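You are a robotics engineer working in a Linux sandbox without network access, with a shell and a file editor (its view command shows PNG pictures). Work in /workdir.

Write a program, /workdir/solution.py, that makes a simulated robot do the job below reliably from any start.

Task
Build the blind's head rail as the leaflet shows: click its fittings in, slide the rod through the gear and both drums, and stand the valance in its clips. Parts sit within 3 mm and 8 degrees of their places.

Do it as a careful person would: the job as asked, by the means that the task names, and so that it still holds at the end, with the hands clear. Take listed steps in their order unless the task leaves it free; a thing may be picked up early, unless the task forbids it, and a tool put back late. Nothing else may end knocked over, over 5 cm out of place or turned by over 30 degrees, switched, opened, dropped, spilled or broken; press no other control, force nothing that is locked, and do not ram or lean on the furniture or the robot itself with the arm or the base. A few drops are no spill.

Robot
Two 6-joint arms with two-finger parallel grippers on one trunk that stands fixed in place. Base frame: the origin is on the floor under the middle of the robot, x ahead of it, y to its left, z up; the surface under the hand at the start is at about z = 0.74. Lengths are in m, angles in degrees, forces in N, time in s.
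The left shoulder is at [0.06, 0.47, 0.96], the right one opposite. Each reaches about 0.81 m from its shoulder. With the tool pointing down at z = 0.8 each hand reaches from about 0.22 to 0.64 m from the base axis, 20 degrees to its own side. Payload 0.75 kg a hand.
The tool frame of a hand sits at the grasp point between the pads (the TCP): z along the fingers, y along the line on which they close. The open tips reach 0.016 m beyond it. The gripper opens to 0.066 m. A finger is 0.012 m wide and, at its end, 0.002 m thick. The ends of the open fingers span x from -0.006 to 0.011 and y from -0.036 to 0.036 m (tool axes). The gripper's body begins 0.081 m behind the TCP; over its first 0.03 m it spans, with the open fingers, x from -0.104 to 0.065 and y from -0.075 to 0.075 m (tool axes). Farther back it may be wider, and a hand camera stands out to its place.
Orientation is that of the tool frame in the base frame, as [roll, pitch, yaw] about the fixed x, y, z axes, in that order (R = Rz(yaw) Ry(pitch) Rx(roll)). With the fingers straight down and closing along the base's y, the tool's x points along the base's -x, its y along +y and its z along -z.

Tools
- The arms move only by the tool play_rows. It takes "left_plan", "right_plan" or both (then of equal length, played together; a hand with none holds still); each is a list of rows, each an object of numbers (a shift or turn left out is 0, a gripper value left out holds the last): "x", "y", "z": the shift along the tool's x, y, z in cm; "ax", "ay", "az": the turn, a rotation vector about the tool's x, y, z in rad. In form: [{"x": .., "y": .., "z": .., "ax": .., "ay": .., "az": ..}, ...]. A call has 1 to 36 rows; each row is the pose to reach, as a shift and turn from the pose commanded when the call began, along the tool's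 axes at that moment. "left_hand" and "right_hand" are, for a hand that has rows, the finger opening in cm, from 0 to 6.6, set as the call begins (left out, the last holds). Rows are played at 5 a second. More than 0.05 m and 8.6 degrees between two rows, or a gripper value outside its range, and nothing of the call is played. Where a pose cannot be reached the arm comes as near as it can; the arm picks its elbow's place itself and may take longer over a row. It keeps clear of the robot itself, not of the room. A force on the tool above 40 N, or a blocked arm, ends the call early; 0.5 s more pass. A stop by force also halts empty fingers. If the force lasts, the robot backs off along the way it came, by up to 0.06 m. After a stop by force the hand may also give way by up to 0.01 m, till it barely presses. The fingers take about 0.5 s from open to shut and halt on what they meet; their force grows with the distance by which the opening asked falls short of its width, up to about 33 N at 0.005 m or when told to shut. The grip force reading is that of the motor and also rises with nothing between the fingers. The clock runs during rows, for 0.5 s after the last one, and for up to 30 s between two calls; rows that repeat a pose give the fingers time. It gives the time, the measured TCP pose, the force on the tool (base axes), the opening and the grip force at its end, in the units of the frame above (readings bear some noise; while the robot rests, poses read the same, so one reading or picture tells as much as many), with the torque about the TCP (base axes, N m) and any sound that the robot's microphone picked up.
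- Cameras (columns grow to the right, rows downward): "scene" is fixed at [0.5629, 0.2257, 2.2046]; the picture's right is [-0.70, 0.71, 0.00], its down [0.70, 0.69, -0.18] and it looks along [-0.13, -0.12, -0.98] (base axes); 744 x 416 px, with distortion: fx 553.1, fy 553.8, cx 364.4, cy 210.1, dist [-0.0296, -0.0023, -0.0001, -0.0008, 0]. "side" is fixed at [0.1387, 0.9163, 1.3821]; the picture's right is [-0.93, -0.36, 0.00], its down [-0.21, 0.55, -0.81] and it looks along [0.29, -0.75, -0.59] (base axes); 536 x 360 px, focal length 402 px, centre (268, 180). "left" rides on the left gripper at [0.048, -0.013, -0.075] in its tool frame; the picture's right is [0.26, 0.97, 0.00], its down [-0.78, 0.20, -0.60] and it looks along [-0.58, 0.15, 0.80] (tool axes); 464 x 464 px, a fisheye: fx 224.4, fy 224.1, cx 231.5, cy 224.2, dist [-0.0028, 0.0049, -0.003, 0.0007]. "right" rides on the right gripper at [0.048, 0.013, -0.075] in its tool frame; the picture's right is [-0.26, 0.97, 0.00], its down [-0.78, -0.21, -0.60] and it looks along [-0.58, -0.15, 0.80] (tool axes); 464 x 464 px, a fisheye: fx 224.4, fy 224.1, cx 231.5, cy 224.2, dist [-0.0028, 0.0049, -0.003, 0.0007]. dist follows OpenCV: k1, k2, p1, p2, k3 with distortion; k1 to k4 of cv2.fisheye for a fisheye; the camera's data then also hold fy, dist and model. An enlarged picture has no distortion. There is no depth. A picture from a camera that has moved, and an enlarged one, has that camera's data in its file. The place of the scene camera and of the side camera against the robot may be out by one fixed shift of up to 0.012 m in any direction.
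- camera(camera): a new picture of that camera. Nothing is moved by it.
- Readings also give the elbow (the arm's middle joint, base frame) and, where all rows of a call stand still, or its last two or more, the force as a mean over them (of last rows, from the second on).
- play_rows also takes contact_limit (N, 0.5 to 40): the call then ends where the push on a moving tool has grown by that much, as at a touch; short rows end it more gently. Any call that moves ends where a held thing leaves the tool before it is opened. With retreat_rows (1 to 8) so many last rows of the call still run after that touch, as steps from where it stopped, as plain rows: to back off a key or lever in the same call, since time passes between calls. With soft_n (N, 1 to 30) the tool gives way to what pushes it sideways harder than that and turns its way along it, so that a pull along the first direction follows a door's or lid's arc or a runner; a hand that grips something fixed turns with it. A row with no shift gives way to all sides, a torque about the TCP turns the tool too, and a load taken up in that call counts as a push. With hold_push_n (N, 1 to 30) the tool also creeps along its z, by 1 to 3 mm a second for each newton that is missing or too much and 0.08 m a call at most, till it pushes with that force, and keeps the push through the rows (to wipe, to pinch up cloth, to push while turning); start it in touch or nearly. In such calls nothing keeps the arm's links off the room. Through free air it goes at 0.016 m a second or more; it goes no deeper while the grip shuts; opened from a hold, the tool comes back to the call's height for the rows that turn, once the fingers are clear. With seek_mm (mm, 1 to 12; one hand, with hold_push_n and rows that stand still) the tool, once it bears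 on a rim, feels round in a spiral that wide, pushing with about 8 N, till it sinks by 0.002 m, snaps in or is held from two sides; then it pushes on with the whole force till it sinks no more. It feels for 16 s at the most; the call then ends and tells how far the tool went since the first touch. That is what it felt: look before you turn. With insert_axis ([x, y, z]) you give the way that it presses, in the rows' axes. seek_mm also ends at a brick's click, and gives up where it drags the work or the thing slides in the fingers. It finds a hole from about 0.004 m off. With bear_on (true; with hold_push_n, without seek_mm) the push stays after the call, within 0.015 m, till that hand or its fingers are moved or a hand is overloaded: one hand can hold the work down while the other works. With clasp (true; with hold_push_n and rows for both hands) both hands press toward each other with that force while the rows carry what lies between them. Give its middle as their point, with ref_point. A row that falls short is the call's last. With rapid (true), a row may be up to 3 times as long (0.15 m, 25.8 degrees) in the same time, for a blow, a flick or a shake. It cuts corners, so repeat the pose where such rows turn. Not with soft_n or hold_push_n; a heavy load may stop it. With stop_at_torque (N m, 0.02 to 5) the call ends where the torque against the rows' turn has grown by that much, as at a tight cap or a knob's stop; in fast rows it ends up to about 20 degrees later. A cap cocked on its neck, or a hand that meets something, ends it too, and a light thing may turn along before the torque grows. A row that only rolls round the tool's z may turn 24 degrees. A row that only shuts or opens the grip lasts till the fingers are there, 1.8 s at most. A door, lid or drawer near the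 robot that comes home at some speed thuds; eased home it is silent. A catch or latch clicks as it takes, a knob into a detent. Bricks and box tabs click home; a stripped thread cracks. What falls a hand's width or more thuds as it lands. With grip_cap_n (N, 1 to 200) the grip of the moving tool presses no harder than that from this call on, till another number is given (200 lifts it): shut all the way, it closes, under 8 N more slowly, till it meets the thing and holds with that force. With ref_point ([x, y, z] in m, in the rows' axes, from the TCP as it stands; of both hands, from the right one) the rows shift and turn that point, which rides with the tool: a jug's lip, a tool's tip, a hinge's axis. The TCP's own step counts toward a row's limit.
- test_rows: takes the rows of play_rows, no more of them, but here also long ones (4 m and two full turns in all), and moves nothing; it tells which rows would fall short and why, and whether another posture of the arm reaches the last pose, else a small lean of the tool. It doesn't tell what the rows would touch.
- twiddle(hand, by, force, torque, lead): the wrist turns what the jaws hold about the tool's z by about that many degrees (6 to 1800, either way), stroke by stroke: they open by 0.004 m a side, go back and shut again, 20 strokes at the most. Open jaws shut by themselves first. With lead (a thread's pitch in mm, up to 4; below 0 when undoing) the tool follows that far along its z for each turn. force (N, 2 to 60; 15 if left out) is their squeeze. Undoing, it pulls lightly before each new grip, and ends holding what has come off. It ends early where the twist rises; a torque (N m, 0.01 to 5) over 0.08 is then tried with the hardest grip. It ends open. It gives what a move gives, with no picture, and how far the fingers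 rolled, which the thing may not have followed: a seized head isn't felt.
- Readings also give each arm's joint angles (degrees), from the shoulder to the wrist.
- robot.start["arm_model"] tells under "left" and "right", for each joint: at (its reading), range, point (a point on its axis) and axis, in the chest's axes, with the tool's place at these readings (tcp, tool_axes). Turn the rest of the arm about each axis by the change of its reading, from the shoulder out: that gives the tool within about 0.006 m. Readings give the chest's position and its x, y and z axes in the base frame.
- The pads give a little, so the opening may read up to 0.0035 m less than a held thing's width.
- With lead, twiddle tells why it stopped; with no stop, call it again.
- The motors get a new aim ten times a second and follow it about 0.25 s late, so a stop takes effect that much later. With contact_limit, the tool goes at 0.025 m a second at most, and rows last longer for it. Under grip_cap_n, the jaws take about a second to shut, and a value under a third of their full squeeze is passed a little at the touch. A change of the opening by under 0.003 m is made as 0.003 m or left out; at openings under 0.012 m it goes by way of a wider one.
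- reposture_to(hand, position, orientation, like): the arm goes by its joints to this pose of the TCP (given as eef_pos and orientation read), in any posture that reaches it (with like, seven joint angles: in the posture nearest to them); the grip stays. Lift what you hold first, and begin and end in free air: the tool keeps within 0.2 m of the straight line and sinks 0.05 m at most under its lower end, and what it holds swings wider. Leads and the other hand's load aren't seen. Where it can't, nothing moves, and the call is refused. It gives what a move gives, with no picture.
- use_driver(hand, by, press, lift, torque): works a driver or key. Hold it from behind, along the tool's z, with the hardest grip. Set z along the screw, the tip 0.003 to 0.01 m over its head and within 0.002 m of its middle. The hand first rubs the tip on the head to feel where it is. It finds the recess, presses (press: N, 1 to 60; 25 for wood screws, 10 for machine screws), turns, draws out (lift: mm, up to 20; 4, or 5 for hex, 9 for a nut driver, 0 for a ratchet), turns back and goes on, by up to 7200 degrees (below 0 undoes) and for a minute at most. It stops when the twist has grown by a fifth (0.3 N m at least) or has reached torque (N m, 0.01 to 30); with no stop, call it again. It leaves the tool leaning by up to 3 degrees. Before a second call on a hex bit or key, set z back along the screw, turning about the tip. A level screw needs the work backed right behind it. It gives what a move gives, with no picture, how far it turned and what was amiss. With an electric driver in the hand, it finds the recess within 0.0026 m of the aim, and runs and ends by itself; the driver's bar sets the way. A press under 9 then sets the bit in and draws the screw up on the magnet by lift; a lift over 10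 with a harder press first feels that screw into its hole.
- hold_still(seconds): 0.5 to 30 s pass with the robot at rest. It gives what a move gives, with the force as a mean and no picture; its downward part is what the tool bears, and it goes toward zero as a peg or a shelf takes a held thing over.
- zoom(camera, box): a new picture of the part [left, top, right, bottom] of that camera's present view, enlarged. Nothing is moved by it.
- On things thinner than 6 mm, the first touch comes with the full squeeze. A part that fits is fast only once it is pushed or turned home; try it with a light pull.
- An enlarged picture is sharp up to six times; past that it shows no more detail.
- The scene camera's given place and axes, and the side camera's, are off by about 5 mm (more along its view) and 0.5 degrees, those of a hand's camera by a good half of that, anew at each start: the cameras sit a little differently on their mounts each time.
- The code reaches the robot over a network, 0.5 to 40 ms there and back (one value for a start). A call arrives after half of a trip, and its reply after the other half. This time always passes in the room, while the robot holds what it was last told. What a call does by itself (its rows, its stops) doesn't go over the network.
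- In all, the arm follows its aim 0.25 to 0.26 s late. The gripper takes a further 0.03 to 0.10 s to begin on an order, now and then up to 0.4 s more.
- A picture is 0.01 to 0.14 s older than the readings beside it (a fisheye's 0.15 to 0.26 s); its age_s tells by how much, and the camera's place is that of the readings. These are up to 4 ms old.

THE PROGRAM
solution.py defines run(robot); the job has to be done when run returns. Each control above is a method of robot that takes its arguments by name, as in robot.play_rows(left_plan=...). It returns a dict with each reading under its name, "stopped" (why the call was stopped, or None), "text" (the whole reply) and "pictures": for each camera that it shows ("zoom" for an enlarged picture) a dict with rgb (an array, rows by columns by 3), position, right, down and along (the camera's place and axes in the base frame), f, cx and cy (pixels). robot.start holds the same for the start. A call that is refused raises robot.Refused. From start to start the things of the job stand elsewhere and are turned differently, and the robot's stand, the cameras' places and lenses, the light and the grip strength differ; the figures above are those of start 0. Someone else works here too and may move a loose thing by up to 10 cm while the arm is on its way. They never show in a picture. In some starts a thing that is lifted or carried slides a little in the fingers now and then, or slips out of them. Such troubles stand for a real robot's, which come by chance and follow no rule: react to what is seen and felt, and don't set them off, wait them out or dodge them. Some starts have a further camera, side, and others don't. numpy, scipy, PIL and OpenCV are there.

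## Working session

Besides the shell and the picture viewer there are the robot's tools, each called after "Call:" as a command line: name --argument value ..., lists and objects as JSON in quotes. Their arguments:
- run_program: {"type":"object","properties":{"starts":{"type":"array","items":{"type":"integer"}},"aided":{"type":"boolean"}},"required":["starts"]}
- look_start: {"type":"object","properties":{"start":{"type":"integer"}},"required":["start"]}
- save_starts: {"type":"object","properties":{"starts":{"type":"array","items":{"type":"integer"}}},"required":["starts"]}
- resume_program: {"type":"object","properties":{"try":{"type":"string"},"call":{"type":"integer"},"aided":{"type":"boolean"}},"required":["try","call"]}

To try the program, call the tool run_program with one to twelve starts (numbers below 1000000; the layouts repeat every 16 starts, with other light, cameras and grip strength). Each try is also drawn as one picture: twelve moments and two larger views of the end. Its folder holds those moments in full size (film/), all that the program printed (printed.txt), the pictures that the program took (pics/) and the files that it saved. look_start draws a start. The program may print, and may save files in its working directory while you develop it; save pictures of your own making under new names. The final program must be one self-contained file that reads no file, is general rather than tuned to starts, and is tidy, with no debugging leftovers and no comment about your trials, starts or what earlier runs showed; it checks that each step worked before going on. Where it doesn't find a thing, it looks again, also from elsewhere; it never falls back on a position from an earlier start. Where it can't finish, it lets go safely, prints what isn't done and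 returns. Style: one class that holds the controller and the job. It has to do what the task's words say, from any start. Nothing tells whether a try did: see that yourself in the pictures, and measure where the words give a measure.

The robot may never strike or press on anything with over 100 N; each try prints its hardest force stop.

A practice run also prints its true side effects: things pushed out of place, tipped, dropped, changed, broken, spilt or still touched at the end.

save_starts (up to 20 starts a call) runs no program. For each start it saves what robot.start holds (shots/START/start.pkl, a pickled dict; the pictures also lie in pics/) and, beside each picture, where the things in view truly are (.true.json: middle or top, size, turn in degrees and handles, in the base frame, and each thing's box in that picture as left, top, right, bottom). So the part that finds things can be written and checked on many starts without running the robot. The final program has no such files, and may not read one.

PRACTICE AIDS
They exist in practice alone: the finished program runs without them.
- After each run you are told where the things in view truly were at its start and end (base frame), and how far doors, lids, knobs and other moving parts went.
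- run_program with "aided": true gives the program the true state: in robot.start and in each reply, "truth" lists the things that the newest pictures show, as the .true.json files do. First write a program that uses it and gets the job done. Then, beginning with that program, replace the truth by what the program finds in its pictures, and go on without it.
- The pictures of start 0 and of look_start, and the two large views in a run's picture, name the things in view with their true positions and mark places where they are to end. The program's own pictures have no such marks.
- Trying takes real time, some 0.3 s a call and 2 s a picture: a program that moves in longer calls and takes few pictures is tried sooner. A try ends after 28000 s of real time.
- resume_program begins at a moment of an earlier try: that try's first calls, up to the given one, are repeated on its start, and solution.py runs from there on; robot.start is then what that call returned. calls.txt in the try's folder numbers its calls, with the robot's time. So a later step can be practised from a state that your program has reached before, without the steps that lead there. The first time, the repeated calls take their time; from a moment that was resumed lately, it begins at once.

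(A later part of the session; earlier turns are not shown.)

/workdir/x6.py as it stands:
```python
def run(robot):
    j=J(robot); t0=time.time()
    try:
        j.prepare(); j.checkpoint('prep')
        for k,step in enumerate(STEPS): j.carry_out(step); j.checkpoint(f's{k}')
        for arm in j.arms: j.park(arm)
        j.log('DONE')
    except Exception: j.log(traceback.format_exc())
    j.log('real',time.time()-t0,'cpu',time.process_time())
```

View /workdir/v/m.png

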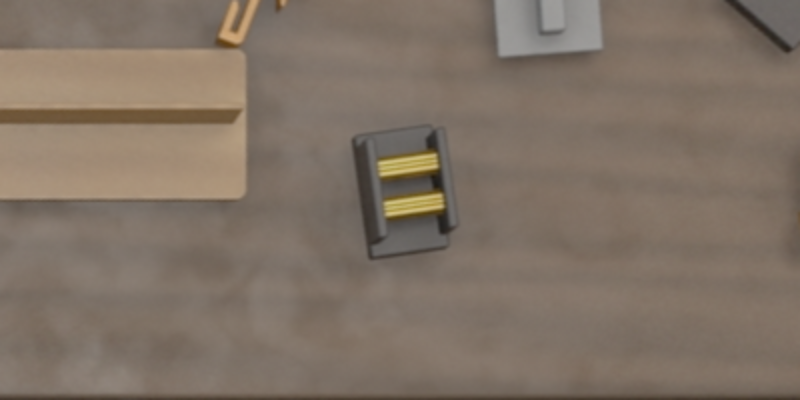

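```bash
cd /workdir && ls && wc -l src/*.py dbg.py x6.py mk.py && cat mk.py && cat src/a_geom.py src/c_arm.py
```

```text
alt1.py
bak
board.pkl
cal.py
cal2.py
cases.pkl
dbg.py
det.pkl
dev.py
e1.py
e2.py
e3.py
e4.py
e5.py
e6.py
e7.py
e8.py
f1.py
f10.py
f11.py
f12.py
f13.py
f14.py
f15.py
f16.py
f17.py
f18.py
f2.py
f3.py
f4.py
f5.py
f6.py
f7.py
f8.py
f9.py
finger.pkl
g1.py
g2.py
h1.py
h2.py
h3.py
i1.py
k1.py
k2.py
k3.py
k4.py
k5.py
kin.pkl
lib0.py
mk.py
models.py
mont.py
old_chain.py
pics
plot.py
q.py
railviews.pkl
rawlib.py
rect.py
rest.pkl
runs
shots
solution.py
src
start0
stitch.py
t.py
t1.py
t2.py
t3.py
t4.py
t5.py
t6.py
truth.py
v
x1.py
x2.py
x3.py
x4.py
x5.py
x6.py
x7.py
x8.py
   212 src/a_geom.py
   220 src/b_fit.py
    84 src/c_arm.py
   233 src/d_shapes.py
   176 src/e_find.py
   149 src/m_class.py
   172 src/n_know.py
   145 src/o_see.py
   162 src/p_plan.py
   109 src/q_moves.py
   210 src/r_job.py
    92 dbg.py
     9 x6.py
     3 mk.py
  1976 total
import sys,glob
def source(extra=()): return ''.join(open(f).read() for f in sorted(glob.glob('/workdir/src/[a-y]_*.py')))+''.join('\n\n'+open(f).read() for f in extra)
if __name__=='__main__': open('/workdir/solution.py','w').write(source(sys.argv[1:]))
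import itertools
import math
from types import SimpleNamespace as Record

import cv2
import numpy as np
from scipy.spatial import ConvexHull
from scipy.spatial.transform import Rotation

MM = 0.001
DEG = math.pi / 180
X, Y, Z = np.eye(3)


# ---------------------------------------------------------------- rigid poses

def unit(v):
    return v / (np.linalg.norm(v, axis=-1, keepdims=True) + 1e-12)


def rotation(vector):
    return cv2.Rodrigues(np.asarray(vector, float))[0]


def rotvec(matrix):
    sine = 0.5 * np.array([matrix[2, 1] - matrix[1, 2], matrix[0, 2] - matrix[2, 0], matrix[1, 0] - matrix[0, 1]])
    size, cosine = math.sqrt(sine @ sine), 0.5 * (matrix[0, 0] + matrix[1, 1] + matrix[2, 2] - 1)
    if cosine < -0.9:
        return Rotation.from_matrix(matrix[:3, :3]).as_rotvec()
    return sine * (math.atan2(size, cosine) / size) if size > 1e-12 else sine


def pose(position=(0, 0, 0), axes=None):
    out = np.eye(4)
    out[:3, 3] = position
    if axes is not None:
        out[:3, :3] = axes
    return out


def shift(x=0.0, y=0.0, z=0.0):
    """A shift given in mm."""
    return pose((x * MM, y * MM, z * MM))


def turn(axis, degrees):
    return pose(axes=rotation(axis * degrees * DEG))


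def inverse(frame):
    return pose(-frame[:3, :3].T @ frame[:3, 3], frame[:3, :3].T)


def apply(frame, points):
    return np.asarray(points) @ frame[:3, :3].T + frame[:3, 3]


def nudge(frame, step):
    """The frame shifted by step[:3] and turned about its own origin by step[3:], both in the outer axes."""
    return pose(frame[:3, 3] + step[:3], rotation(step[3:]) @ frame[:3, :3])


def gap(goal, frame):
    """The step that nudges the frame onto the goal."""
    return np.concatenate([goal[:3, 3] - frame[:3, 3], rotvec(goal[:3, :3] @ frame[:3, :3].T)])


def cross_matrix(v):
    return np.array([[0, -v[2], v[1]], [v[2], 0, -v[0]], [-v[1], v[0], 0]])


# ---------------------------------------------------------------- solids made of convex pieces (corners in mm)

def box(xs, ys, zs):
    return np.array([(x, y, z) for x in xs for y in ys for z in zs], float)


def prism(span, outline):
    """An outline in (y, z), drawn out along x."""
    return np.array([(x, y, z) for x in span for y, z in outline], float)


def barrel(profile, y=0.0, z=0.0, sides=24):
    """A round piece along x, from a list of (x, radius)."""
    angles = np.arange(sides) * 2 * math.pi / sides
    return np.array([(x, y + r * math.sin(a), z + r * math.cos(a)) for x, r in profile for a in angles])


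def mirrored(piece, x=1, y=1):
    return piece * np.array([x, y, 1.0])


def piece_depths(body, points):
    """For each point and piece, how far the point lies outside the piece (below zero: inside)."""
    return np.maximum.reduceat(points @ body.planes[:, :3].T + body.planes[:, 3], body.starts, axis=1)


def solid(pieces, fillet=0.0, spacing=1.0):
    """A body with the planes of its pieces and with samples along the edges that a camera can show."""
    planes, starts, edges, corners, splits = [], [], [], [], []
    for piece in pieces:
        piece = np.asarray(piece, float) * MM
        hull = ConvexHull(piece)
        starts.append(len(planes))
        for plane in hull.equations:
            if all(plane[:3] @ other[:3] < 1 - 1e-7 for other in planes[starts[-1]:]):
                planes.append(plane)
        for face, others in enumerate(hull.neighbors):
            for k, other in enumerate(others):
                first, second = hull.equations[face, :3], hull.equations[other, :3]
                if other > face and first @ second < 1 - 1e-7:
                    edges.append((np.delete(hull.simplices[face], k) + len(corners), first, second))
        corners.extend(piece)
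        splits.append(len(corners))
    corners = np.array(corners)
    rows = []
    for (a, b), first, second in edges:
        count = max(1, int(np.linalg.norm(corners[b] - corners[a]) / (spacing * MM)))
        rows += [(a, b, (k + 0.5) / count, *first, *second) for k in range(count)]
    rows = np.array(rows)
    body = Record(planes=np.array(planes), starts=np.array(starts), corners=corners, splits=splits[:-1], spacing=spacing * MM)
    ends, part = rows[:, :2].astype(int), rows[:, 2:3]
    points = corners[ends[:, 0]] * (1 - part) + corners[ends[:, 1]] * part
    along, first, second = unit(corners[ends[:, 1]] - corners[ends[:, 0]]), rows[:, 3:6], rows[:, 6:9]
    across = np.cross(along, first)
    filled = sum(piece_depths(body, points + 0.1 * MM * (math.cos(a) * first + math.sin(a) * across)).min(1) < 0
                 for a in (np.arange(16) + 0.5) * math.pi / 8)
    sharp = (first * second).sum(1) < 0.9
    keep = np.where(sharp, (filled != 8) & (filled < 15), filled <= 8)
    body.points, body.along, body.first, body.second = points[keep], along[keep], first[keep], second[keep]
    body.ends, body.part = ends[keep], part[keep]
    body.sharp, body.hollow = sharp[keep], filled[keep] > 8
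    body.fillet = np.where(body.sharp & ~body.hollow, fillet * MM, 0.0)[:, None]
    body.rank = (np.arange(keep.sum()) * 0.6180339887) % 1
    body.low, body.high = corners.min(0), corners.max(0)
    body.centre, body.radius = (body.low + body.high) / 2, np.linalg.norm(body.high - body.low) / 2
    return body


def clearance(points, obstacles, most=0.02):
    """How far each point lies from the obstacles, a list of (body, pose), up to a limit."""
    room, low, high = np.full(len(points), most), points.min(0), points.max(0)
    for body, frame in obstacles:
        centre = apply(frame, body.centre)
        if np.linalg.norm(centre - np.clip(centre, low, high)) < body.radius + most:
            local = (points - frame[:3, 3]) @ frame[:3, :3]
            near = ((local > body.low - most) & (local < body.high + most)).all(1)
            if near.any():
                room[near] = np.minimum(room[near], piece_depths(body, local[near]).min(1))
    return room


def blocked(body, eye, points):
    """Which sight lines from the eye to the points (both in the body's frame) pass through the body."""
    out = np.zeros(len(points), bool)
    rays = points - eye
    with np.errstate(divide='ignore', invalid='ignore'):
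        a, b = (body.low - eye) / rays, (body.high - eye) / rays
        near = np.maximum(np.minimum(a, b).max(1), 0) < np.minimum(np.maximum(a, b).min(1), 1)
        if near.any():
            slope = rays[near].astype(np.float32) @ body.planes[:, :3].T.astype(np.float32) + np.float32(1e-12)
            cut = -(body.planes[:, :3] @ eye + body.planes[:, 3]).astype(np.float32) / slope
            enter = np.maximum.reduceat(np.where(slope < 0, cut, 0), body.starts, axis=1)
            leave = np.minimum.reduceat(np.where(slope > 0, cut, 1), body.starts, axis=1)
            out[near] = (np.maximum(enter, 0) < np.minimum(leave, 1)).any(1)
    return out


# ---------------------------------------------------------------- cameras

def camera_pose(picture):
    axes = np.array([picture['right'], picture['down'], picture['along']], float).T
    u, _, vt = np.linalg.svd(axes)
    return pose(picture['position'], u @ vt)


def project(picture, points):
    """Pixels of points that are given in the camera's frame."""
    x, y, z = points[..., 0], points[..., 1], points[..., 2]
    model, k = picture.get('model'), picture.get('dist')
    if model == 'fisheye':
        r = np.hypot(x, y) + 1e-12
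        angle = np.arctan2(r, z)
        a2 = angle * angle
        scale = angle * (1 + a2 * (k[0] + a2 * (k[1] + a2 * (k[2] + a2 * k[3])))) / r
        x, y = x * scale, y * scale
    else:
        z = np.maximum(z, 1e-4)
        x, y = x / z, y / z
        if k is not None:
            r2 = np.minimum(x * x + y * y, 2.0)
            gain = 1 + r2 * (k[0] + r2 * (k[1] + r2 * k[4]))
            x, y = (x * gain + 2 * k[2] * x * y + k[3] * (r2 + 2 * x * x),
                    y * gain + k[2] * (r2 + 2 * y * y) + 2 * k[3] * x * y)
    return np.stack([picture['f'] * x + picture['cx'] - 0.5,
                     picture.get('fy', picture['f']) * y + picture['cy'] - 0.5], -1)


def in_picture(picture, points, pixels, margin=4):
    height, width = picture['rgb'].shape[:2]
    inside = ((pixels[..., 0] > margin) & (pixels[..., 0] < width - 1 - margin) & (pixels[..., 1] > margin)
              & (pixels[..., 1] < height - 1 - margin) & (points[..., 2] > 0.01))
    if picture.get('model') == 'fisheye':
        inside &= np.hypot(pixels[..., 0] - picture['cx'], pixels[..., 1] - picture['cy']) < 1.04 * picture['f']
    return inside


def sample(image, pixels):
    pixels = np.asarray(pixels, np.float32)
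    flat = pixels.reshape(-1, 1, 2) if pixels.ndim == 2 else pixels
    out = cv2.remap(image, flat[..., 0], flat[..., 1], cv2.INTER_LINEAR, borderMode=cv2.BORDER_REPLICATE)
    return out[:, 0] if pixels.ndim == 2 else out


# ---------------------------------------------------------------- the arms: turning base, shoulder, elbow, ball wrist

USED_JOINTS = [0, 1, 3, 4, 5, 6]
FRICTION = np.array([0.30, 0.58, 0.40, 0.10, 0.10, 0.35]) * DEG     # how far a moving joint trails its aim
GIVE = np.array([1.33, 0.21, 0.24, 0.90, 0.45, 5.00]) * DEG         # how far a joint yields to 1 N m
DOWN = pose(axes=np.diag([-1.0, 1.0, -1.0]))


def arm_chain(model, chest):
    """An arm's measures, with joint angles that count in the same sense on both sides."""
    points, side = np.array(model['point']), math.copysign(1, model['axis'][0][2])
    signs, upper = np.array([side, 1, 1, side, 1, side]), points[3] - points[1]
    limits = np.array(model['range'])[USED_JOINTS] * signs[:, None] * DEG
    return Record(signs=signs, shoulder=np.asarray(chest) + points[1], upper=np.linalg.norm(upper),
                  fore=np.linalg.norm(points[5] - points[3]), hand=np.linalg.norm(model['tcp'] - points[5]),
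                  kink=math.atan2(upper @ np.cross(model['axis'][1], Z), upper[2]) - model['at'][1] * DEG,
                  low=limits.min(1), high=limits.max(1))


def spin_y(angle):
    c, s = math.cos(angle), math.sin(angle)
    return np.array([[c, 0, s], [0, 1, 0], [-s, 0, c]])


def spin_z(angle):
    c, s = math.cos(angle), math.sin(angle)
    return np.array([[c, -s, 0], [s, c, 0], [0, 0, 1]])


def links(chain, q):
    """The tool's pose, and for each joint its axis and a point on it."""
    base = spin_z(q[0])
    elbow = chain.shoulder + (base @ spin_y(q[1] + chain.kink))[:, 2] * chain.upper
    fore = base @ spin_y(q[1] + q[2])
    wrist = elbow + fore[:, 2] * chain.fore
    rolled = fore @ spin_z(q[3])
    tool = rolled @ spin_y(q[4]) @ spin_z(q[5])
    axes = np.array([Z, base[:, 1], base[:, 1], fore[:, 2], rolled[:, 1], tool[:, 2]])
    points = np.array([chain.shoulder, chain.shoulder, elbow, wrist, wrist, wrist])
    return pose(wrist + tool[:, 2] * chain.hand, tool), axes, points


def forward(chain, q):
    return links(chain, q)[0]


def joint_rates(chain, q, point):
    """How each joint nudges a frame at this point that rides on the tool."""
    _, axes, points = links(chain, q)
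    return np.vstack([np.cross(axes, point - points).T, axes.T])


def solve_joints(chain, tools):
    """The joints for tool poses, elbow up and wrist bent down, limits aside. Out of reach, the arm is stretched."""
    x, y, z = np.moveaxis(tools[..., :3, 3] - tools[..., :3, 2] * chain.hand - chain.shoulder, -1, 0)
    bend = np.arccos(np.clip((x * x + y * y + z * z - chain.upper ** 2 - chain.fore ** 2) / (2 * chain.upper * chain.fore), -1, 1))
    swing = np.arctan2(y, x)
    lean = np.arctan2(np.hypot(x, y), z) - np.arctan2(np.sin(bend), chain.upper / chain.fore + np.cos(bend))
    (c0, c1), (s0, s1) = np.cos([swing, lean + bend])[..., None], np.sin([swing, lean + bend])[..., None]
    out, up = c0 * tools[..., 0, :3] + s0 * tools[..., 1, :3], tools[..., 2, :3]
    u, v, w = c1 * out - s1 * up, c0 * tools[..., 1, :3] - s0 * tools[..., 0, :3], s1 * out + c1 * up
    return np.stack([swing, lean - chain.kink, bend + chain.kink, np.arctan2(v[..., 2], u[..., 2]),
                     np.arccos(np.clip(w[..., 2], -1, 1)), np.arctan2(w[..., 1], -w[..., 0])], -1)


def strain(chain, q):
    """How awkward these postures are; infinite for those that leave no room to correct."""
    low, high = chain.low + 8 * DEG, chain.high - 8 * DEG
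    low[[2, 4]], low[0], high[0] = (16 * DEG + chain.kink, 14 * DEG), -100 * DEG, 100 * DEG
    spare = np.minimum(q - low, high - q).min(-1)
    return np.where(spare > 0, np.maximum(1 - spare / (22 * DEG), 0) ** 2, np.inf)


def sag(chain, q):
    """How far the arm's own weight bends each joint past its aim."""
    tool, axes, points = links(chain, q)
    shoulder, _, elbow, wrist = points[:4]
    hand = wrist + 0.105 * tool[:3, 2] - 0.007 * tool[:3, 0]
    weights = np.array([[0, 0, 0], [5.6, 5.0, 4.9], [0, 5.0, 4.9], [0, 0, 4.9], [0, 0, 4.9], [0, 0, 4.9]])
    centres = np.array([shoulder + 0.67 * (elbow - shoulder), elbow + 0.62 * (wrist - elbow), hand])
    levers = weights @ centres - weights.sum(1, keepdims=True) * points
    return GIVE * (axes[:, 1] * levers[:, 0] - axes[:, 0] * levers[:, 1])
```

```bash
cd /workdir && cat src/d_shapes.py
```

```text
# ---------------------------------------------------------------- the gripper (mm, in the tool's frame)

TABLE = 0.74
OPEN = 0.066
CRUISE = TABLE + 0.075          # the height at which the hand and its load pass over the work
TIP = shift(3.8, 0, 15.6)       # the middle between the fingertips


def finger_pieces():
    """The finger on the +y side of the shut gripper."""
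    def corners(x, z, outer):
        return [(x, 0.098 * (15.65 - z) - 0.1, z), (x, outer, z)]

    front, back = corners(19.2, -38.5, 25.7), corners(-22.9, -44.6, 28.5)
    knuckle = [p for a in np.arange(24) * math.pi / 12 for p in corners(21.1 + 7.8 * math.sin(a), 7.8 * math.cos(a) - 51.3, 24.2)]
    root = front + corners(-22.9, -44.6, 24.2) + corners(-26.3, -56, 24.2) + corners(21.1, -56, 24.2)
    return [np.vstack([box((-1.4, 9.0), (-0.1, 0.02), (15.65,)), front, back]), np.array(knuckle), np.array(root)]


def hand_probes():
    """Points on the hand's surface: their places, how they move with the opening, and the room that each needs."""
    rows = []
    for depth in (0, 2, 4.5, 7, 10, 13, 16, 20, 24, 28, 33, 38, 44, 50, 57, 65, 74, 85):
        x0, x1, y0, y1 = (np.interp(depth, (0, 54, 62, 85), side) for side in
                          ((-2, -21.5, -26, -27), (9.5, 21, 29, 27), (0, 5.3, 6, 6), (0.8, 26, 26, 24)))
        xs = np.linspace(x0, x1, 5)
        ring = [(x, y1) for x in xs] + [(x, y0) for x in xs[::2]] + [(x, (y0 + y1) / 2) for x in (x0, x1)]
        rows += [(x, side * y, 15.65 - depth, side / 2, max(depth - 25, 0) * 0.06) for x, y in ring for side in (1, -1)]
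    body = [box(np.linspace(-27, 27, 4), np.linspace(-75, 75, 11), (-81,)), box((-27, 27), (-75, -38, 0, 38, 75), (-105,)),
            box((43, 54, 65), (-24, -8, 8, 24), (-73, -90)), box((-104, -85, -66, -47), (-21, 0, 21), (-94, -125)),
            box((-35, 35), (-35, 35), (-140, -175, -215))]
    rows = np.array(rows + [(*point, 0, 5) for point in np.vstack(body)])
    return Record(points=rows[:, :3] * MM, spread=rows[:, 3:4] * Y, room=rows[:, 4] * MM)


def hand_points(tool, opening):
    return apply(tool, HAND.points + HAND.spread * opening)


def hand_room(tool, opening, obstacles, care=1.0):
    """How much room the hand has to spare in this pose."""
    points = hand_points(tool, opening)
    return (np.minimum(clearance(points, obstacles), points[:, 2] - TABLE + 1.5 * MM) - care * HAND.room).min()


FINGERS = [solid([mirrored(piece, 1, side) for piece in finger_pieces()]) for side in (1, -1)]
FINGER_ROOTS = [solid([box((-24, 19), (-side * 6, side * 22), (-81, -54))], spacing=20) for side in (1, -1)]
PALM = solid([box((-27, 30), (-75, 75), (-110, -80))], spacing=20)
HAND = hand_probes()
PLATFORM = solid([box((-200, 185), (-605, 605), (780, 835))], spacing=50)


# ---------------------------------------------------------------- the kit (mm; x along the rail, z up)

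def both_ways(piece, x=-1, y=1):
    return [piece, mirrored(piece, x, y)]


def rail_pieces():
    ribs = (-220.6, -205.2, -187.2, -157.1, -121.8, -77.7, 77.7, 121.8, 150.1, 186.3, 205.2, 220.6)
    nubs = [x + side * 10.9 for x in (-139, 0, 139) for side in (1, -1)]
    return ([box((-222, 222), (-28.5, 28.5), (0, 1.9))] + both_ways(box((-222, 222), (26.1, 28.5), (0, 39.8)), 1, -1)
            + [box((x - 1, x + 1), (-15.1, 15.1), (1.9, 7.5)) for x in ribs]
            + [box((x - 1.5, x + 1.5), (-28.5, -26.1), (39.8, 42.5)) for x in nubs])


def rest_pieces():
    blocks = [((-13, 63), (0, 6)), ((-12.9, 8.6), (6, 16)), ((-12.9, -5.3), (6, 22.2)), ((5.3, 8.6), (6, 22.2)),
              ((33.4, 39.4), (6, 25.8)), ((47.3, 53.4), (6, 25.8))]
    return [box((-110, 110), (15.2, 35), (0, 6))] + [p for ys, zs in blocks for p in both_ways(box((110, 130), ys, zs))]


def board_pieces():
    return ([box((-150, 150), (-30, 30), (0, 6)), box((-6, 144), (0, 1.8), (6, 40))]
            + [box((x - 12.5, x + 12.5), (y - 0.8, y + 0.8), (6, 8.6)) for x in (-115, -40) for y in (-12.8, 12.8)])


def cradle_pieces():
    post = prism((15, 20), [(7.55, 3.2), (20.1, 3.2), (20.1, 34.6), (11, 34.6), (7.55, 24.7)])
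    return ([box((-20, 20), (-25, 25), (0, 3.2))] + both_ways(box((15, 20), (-7.55, 7.55), (3.2, 13.4)))
            + both_ways(post) + both_ways(mirrored(post, 1, -1)))


def clip_pieces():
    span = (-7.9, 7.9)
    return [prism(span, [(-3, 0), (0, 4.1), (0, 42), (-1.4, 42), (-3, 40.4)]), box(span, (0, 6.4), (38.2, 42)),
            prism(span, [(3.3, 38.2), (6.4, 38.2), (6.4, 26.1), (4.6, 26.1), (3.3, 28.6)]), box(span, (-13.1, -3), (0, 4.1)),
            prism(span, [(-13.1, 4.1), (-10, 4.1), (-10, 16.2), (-12, 21.2), (-13.1, 21.2)])]


def resting_poses(body, twins):
    """The poses in which the body can lie on a level top, the steadiest first."""
    cells = np.random.default_rng(0).uniform(body.low, body.high, (4000, 3))
    middle = cells[piece_depths(body, cells).min(1) < 0].mean(0)
    planes, found = ConvexHull(body.corners).equations, []
    for plane in planes[np.argsort(-(planes[:, :3] @ middle + planes[:, 3]))]:
        down = plane[:3]
        if any((twin[:3, :3] @ down) @ other[2, :3] < -0.97 for _, other in found for twin in twins):
            continue
        forth = unit(np.cross(Y if abs(down[1]) < 0.8 else Z, -down))
        frame = pose((0, 0, -plane[3]), [forth, np.cross(-down, forth), -down])
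        corners = apply(frame, body.corners)
        foot = ConvexHull(corners[corners[:, 2] < 0.01 * MM, :2]).equations
        margin = -(foot[:, :2] @ apply(frame, middle)[:2] + foot[:, 2]).max()
        if margin > 0.8 * MM:
            frame[:2, 3] = -apply(frame, body.centre)[:2]
            found.append((margin / apply(frame, middle)[2], frame))
    return [frame for _, frame in sorted(found, key=lambda one: -one[0])]


def kind(name, pieces, tint, fillet=0.0, spacing=1.0, twins=(), rolls=False, count=1, rests=None, steady=1):
    """A kind of thing. Its twins are the turns about its middle that leave it looking the same; the first `steady` of
    its rests are fit to put it down in."""
    body = solid(pieces, fillet, spacing)
    twins = [np.eye(4)] + [pose(body.centre) @ turn(axis, 180) @ pose(-body.centre) for axis in twins]
    return Record(name=name, body=body, tint=np.float32(tint), twins=twins, rolls=rolls, count=count, steady=steady,
                  long=body.radius > 0.1, rests=rests or resting_poses(body, twins))


# A tint is a list of shades: (brightness, red, blue) against the table in logarithms, then their spreads.
WHITE = [(0.6, -0.13, 0.09, 0.4, 0.05, 0.07)]
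GREY = [(0.4, -0.18, 0.16, 0.35, 0.05, 0.06)]
CREAM = [(0.67, -0.1, -0.01, 0.3, 0.04, 0.06)]
BLUE = [(0.0, -0.58, 0.52, 0.45, 0.2, 0.16)]
WOOD = [(0.4, 0.065, -0.16, 0.25, 0.04, 0.08), (-0.35, 0.2, -0.38, 0.3, 0.05, 0.1)]
BLACK = [(-0.25, -0.125, 0.125, 0.35, 0.05, 0.06), (-1.15, -0.04, 0.06, 0.3, 0.08, 0.1)]
BRASS = [(0.1, 0.04, -0.6, 0.5, 0.07, 0.2)]
ORANGE = [(0.4, 0.01, -0.18, 0.25, 0.035, 0.06), (0.5, 0.14, -0.32, 0.25, 0.06, 0.2), (-0.1, 0.29, -0.7, 0.3, 0.05, 0.18),
          (-0.85, 0.41, -1.0, 0.35, 0.08, 0.22)]

LEVEL = [np.eye(4)]
RAIL = kind('head rail', rail_pieces(), WHITE, 0.3, 1.5, rests=LEVEL)
REST = kind('rest', rest_pieces(), WOOD, 0.0, 1.5, rests=LEVEL)
BOARD = kind('board', board_pieces(), WOOD, 0.0, 1.5, rests=LEVEL)
LEAFLET = kind('leaflet', [prism((-210, 210), [(0, 0), (148, 257), (149, 256.4), (1, 0)])], WHITE, 0.0, 3.0, rests=LEVEL)
ROD = kind('tilt rod', [barrel([(-176, 1.5), (-168, 3.2), (168, 3.2), (176, 1.5)], sides=16)], GREY, 0.0, 1.5,
           rolls=True, rests=[shift(z=3)])
VALANCE = kind('valance', [box((-225, 225), (-3, 3), (0, 52))], WHITE, 0.3, 1.5, (Z,), rests=LEVEL)
GEAR = kind('tilt gear', [box((-13, 13), (-25, 25), (0, 8.4)), barrel([(-13, 13), (13, 13)], 0, 20.6)]
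            + both_ways(box((-11.2, 11.2), (10.7, 22.8), (8.4, 28.8)), 1, -1), GREY, 0.8, twins=(Z,), steady=2)
LOCK = kind('cord lock', [box((-16, 16), (-25, 25), (0, 8.3))] + both_ways(box((12.3, 16), (-20, 20), (8.3, 31.7)))
            + both_ways(barrel([(-12.3, 4.8), (12.3, 4.8)], 8.1, 23.6, 16), 1, -1), BLACK + BRASS, 0.5, twins=(Z,), steady=3)
CRADLE = kind('drum cradle', cradle_pieces(), CREAM, 0.3, twins=(Z,), count=2, steady=3)
DRUM = kind('ladder drum', [barrel([(-20, 7), (20, 7)]), barrel([(-13.5, 11.6), (-12, 13), (12, 13), (13.5, 11.6)])],
            BLUE, twins=(X, Y, Z), rolls=True, count=2, rests=[shift(z=13), shift(z=20) @ turn(Y, 90)])
COVER = kind('drum cover', [box((-21, 21), (-22, 22), (7.3, 9.7)), box((-4.9, 4.9), (-14.7, 14.7), (9.7, 19.8))]
             + both_ways(prism((15, 20), [(-9.2, 7.3), (9.2, 7.3), (-7, 0), (7, 0)])), GREY, 0.3, twins=(Z,), count=2)
PLATE = kind('end plate', [box((-5.5, 5.5), (-25.5, 25.5), (0, 36.7))], BLACK, 0.3, twins=(X, Y, Z), count=2, steady=2)
CLIP = kind('valance clip', clip_pieces(), ORANGE, 0.2, 0.7, count=3, steady=2)
CLIP.rests.sort(key=lambda rest: -abs(rest[2, 0]))
FITTINGS = [GEAR, LOCK, CRADLE, DRUM, COVER, PLATE, CLIP]


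# ---------------------------------------------------------------- how the parts can be held, and where they go

def grips(kind, pinches):
    """All ways to hold a thing, from pinches given as (middle, closing axis, width, cost).

    Each way has the tool's pose in the thing's frame, with the fingertips a little past the pinch's middle.
    """
    found = {}
    for middle, axis, width, cost in pinches:
        for twin, side, angle in itertools.product(kind.twins, (1, -1), np.arange(0, 360, 7.5)):
            closing = side * twin[:3, :3] @ axis
            forth = rotation(closing * angle * DEG) @ np.roll(axis, 1)
            tool = pose(apply(twin, np.array(middle) * MM) + 3 * MM * forth,
                        np.array([np.cross(closing, forth), closing, forth]).T) @ inverse(TIP)
            if piece_depths(kind.body, hand_points(tool, width * MM)).min() > -0.5 * MM:
                found[tuple(np.round(tool, 4).flat)] = tool, width * MM, cost
    tools, widths, costs = map(np.array, zip(*found.values()))
    return Record(tools=tools, widths=widths, costs=costs, twists=np.zeros((len(tools), 3)))


def twisted(ways):
    """These grips with the fingers askew on the thing: not fit for placing it exactly, but they reach more."""
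    rows = []
    for tool, width, cost in zip(ways.tools, ways.widths, ways.costs):
        for roll, degrees in itertools.product((1, 2), (-38, -26, -16, -8, 8, 16, 26, 38)):
            twist, span = np.roll(tool[:3, 1], roll) * degrees * DEG, (width + 0.01 * math.sin(abs(degrees) * DEG)) / math.cos(degrees * DEG)
            if span < OPEN - 5 * MM:
                rows.append((nudge(tool @ TIP, (0, 0, 0, *twist)) @ inverse(TIP), span, cost + 2 + abs(degrees) / 8, twist @ tool[:3, :3]))
    return Record(**dict(zip(('tools', 'widths', 'costs', 'twists'), map(np.array, zip(*rows)))))


GEAR.grips = grips(GEAR, [((0, 0, 14), X, 26, 0), ((0, 0, 27), X, 26, 0.6), ((0, 0, 19), Y, 45.6, 0)])
LOCK.grips = grips(LOCK, [((0, 0, 18), X, 32, 0), ((0, 0, 26), X, 32, 0.4), ((0, 0, 4.2), Y, 50, 1)])
CRADLE.grips = grips(CRADLE, [((0, 0, 11), X, 40, 0), ((0, 13, 20), X, 40, 0.7), ((0, 14.5, 28), X, 40, 1.2),
                              ((17.5, 0, 18), Y, 40.2, 2)])
DRUM.grips = grips(DRUM, [((0, 0, 0), Y, 26, 0), ((0, 0, 0), X, 40, 2)])
COVER.grips = grips(COVER, [((0, 0, 16), X, 9.8, 0), ((0, 0, 16), Y, 29.4, 0.3), ((0, 0, 8.5), Y, 44, 2), ((0, 0, 6), X, 42, 2)])
PLATE.grips = grips(PLATE, [((0, 0, 22), X, 11, 0), ((0, 0, 30), X, 11, 0.4), ((0, 0, 18.35), Y, 51, 0.3),
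                            ((1.5, 0, 22), Y, 51, 0), ((0, 0, 18.35), Z, 36.7, 0.5)])
CLIP.grips = grips(CLIP, [((0, 1.7, 34), Y, 9.4, 0), ((2, 1.7, 36), Y, 9.4, 0.3), ((-2, 1.7, 36), Y, 9.4, 0.3),
                          ((0, -6.55, 11), Y, 13.1, 1), ((0, -1, 21), Z, 42, 2)])
VALANCE.grips = grips(VALANCE, [((x, 0, 45), Y, 6, x / 60) for x in (0, 30, 60)])
RAIL.grips = grips(RAIL, [((x, -27.3, 34), Y, 2.4, abs(x) / 60) for x in (-90, -60, -30, 30, 60, 90)])


def rod_grips(places, rolls, leans):
    """Ways to hold the rod from above, with the hand leaning toward its rear end."""
    ways = np.array(list(itertools.product(places, rolls, leans)))
    tools = [shift(x) @ turn(X, roll) @ turn(Y, -lean) @ DOWN @ shift(z=4) @ inverse(TIP) for x, roll, lean in ways]
    return Record(tools=np.array(tools), widths=np.full(len(ways), 6 * MM), costs=np.abs(ways[:, 0] + 25) / 100, twists=0 * ways)


ROD.grips = rod_grips((0, -25, -50), range(-45, 46, 15), range(0, 46, 5))
ROD_PULLS = rod_grips((0,), (-15, 0, 15), (0, 10, 20, 30)).tools
ROD_TIP, ROD_AXIS = 176, 23.7
HOLES = (-185, -120, 80)        # where the holes of the gear and of the drums begin along the rail
ON_REST = [(ROD, shift(0, 0, 19)), (VALANCE, shift(0, 43.3, 6))]
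ON_FIN = [shift(x, 0.9, 6) @ turn(Z, yaw) @ shift(y=-1.9) for x in range(15, 130, 18) for yaw in (0, 180)]     # for clips
FIN_GATES = ((34, -2), (8, 0))


def leaflet_steps():
    """Each step has a kind of thing, its seat on the rail, and the gates on its way down to there.

    A gate is a narrow gap: how high above its seat the thing is when it gets there, and how far aside it should be.
    """
    inside = ((37, 0), (4.5, 0))
    rows = [('the', GEAR, (-172.2, 0, 3), inside), ('the', LOCK, (168.2, 0, 3), inside)]
    for kind, z, gates in ((CRADLE, 3, inside), (DRUM, 23.8, ((21, 0),)), (COVER, 30.6, ((7, 0),))):
        rows += [('the left', kind, (-99.8, 0, z), gates), ('the right', kind, (99.8, 0, z), gates)]
    rows += [('the', ROD, (-24, 0, ROD_AXIS), ()), ('the left', PLATE, (-213, 0, 3), inside), ('the right', PLATE, (213, 0, 3), inside)]
    rows += [(which, CLIP, (x, -28.5, 1.6), ((38, -2), (13, 0))) for which, x in (('the left', -139), ('the middle', 0), ('the right', 139))]
    rows += [('the', VALANCE, (0, -35, 5.7), ((38, -3), (17, 0.5)))]
    return [Record(name=f'{which} {kind.name}', kind=kind, seat=shift(*place), gates=gates, clicks=kind not in (DRUM, ROD, VALANCE))
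            for which, kind, place, gates in rows]


STEPS = leaflet_steps()
```

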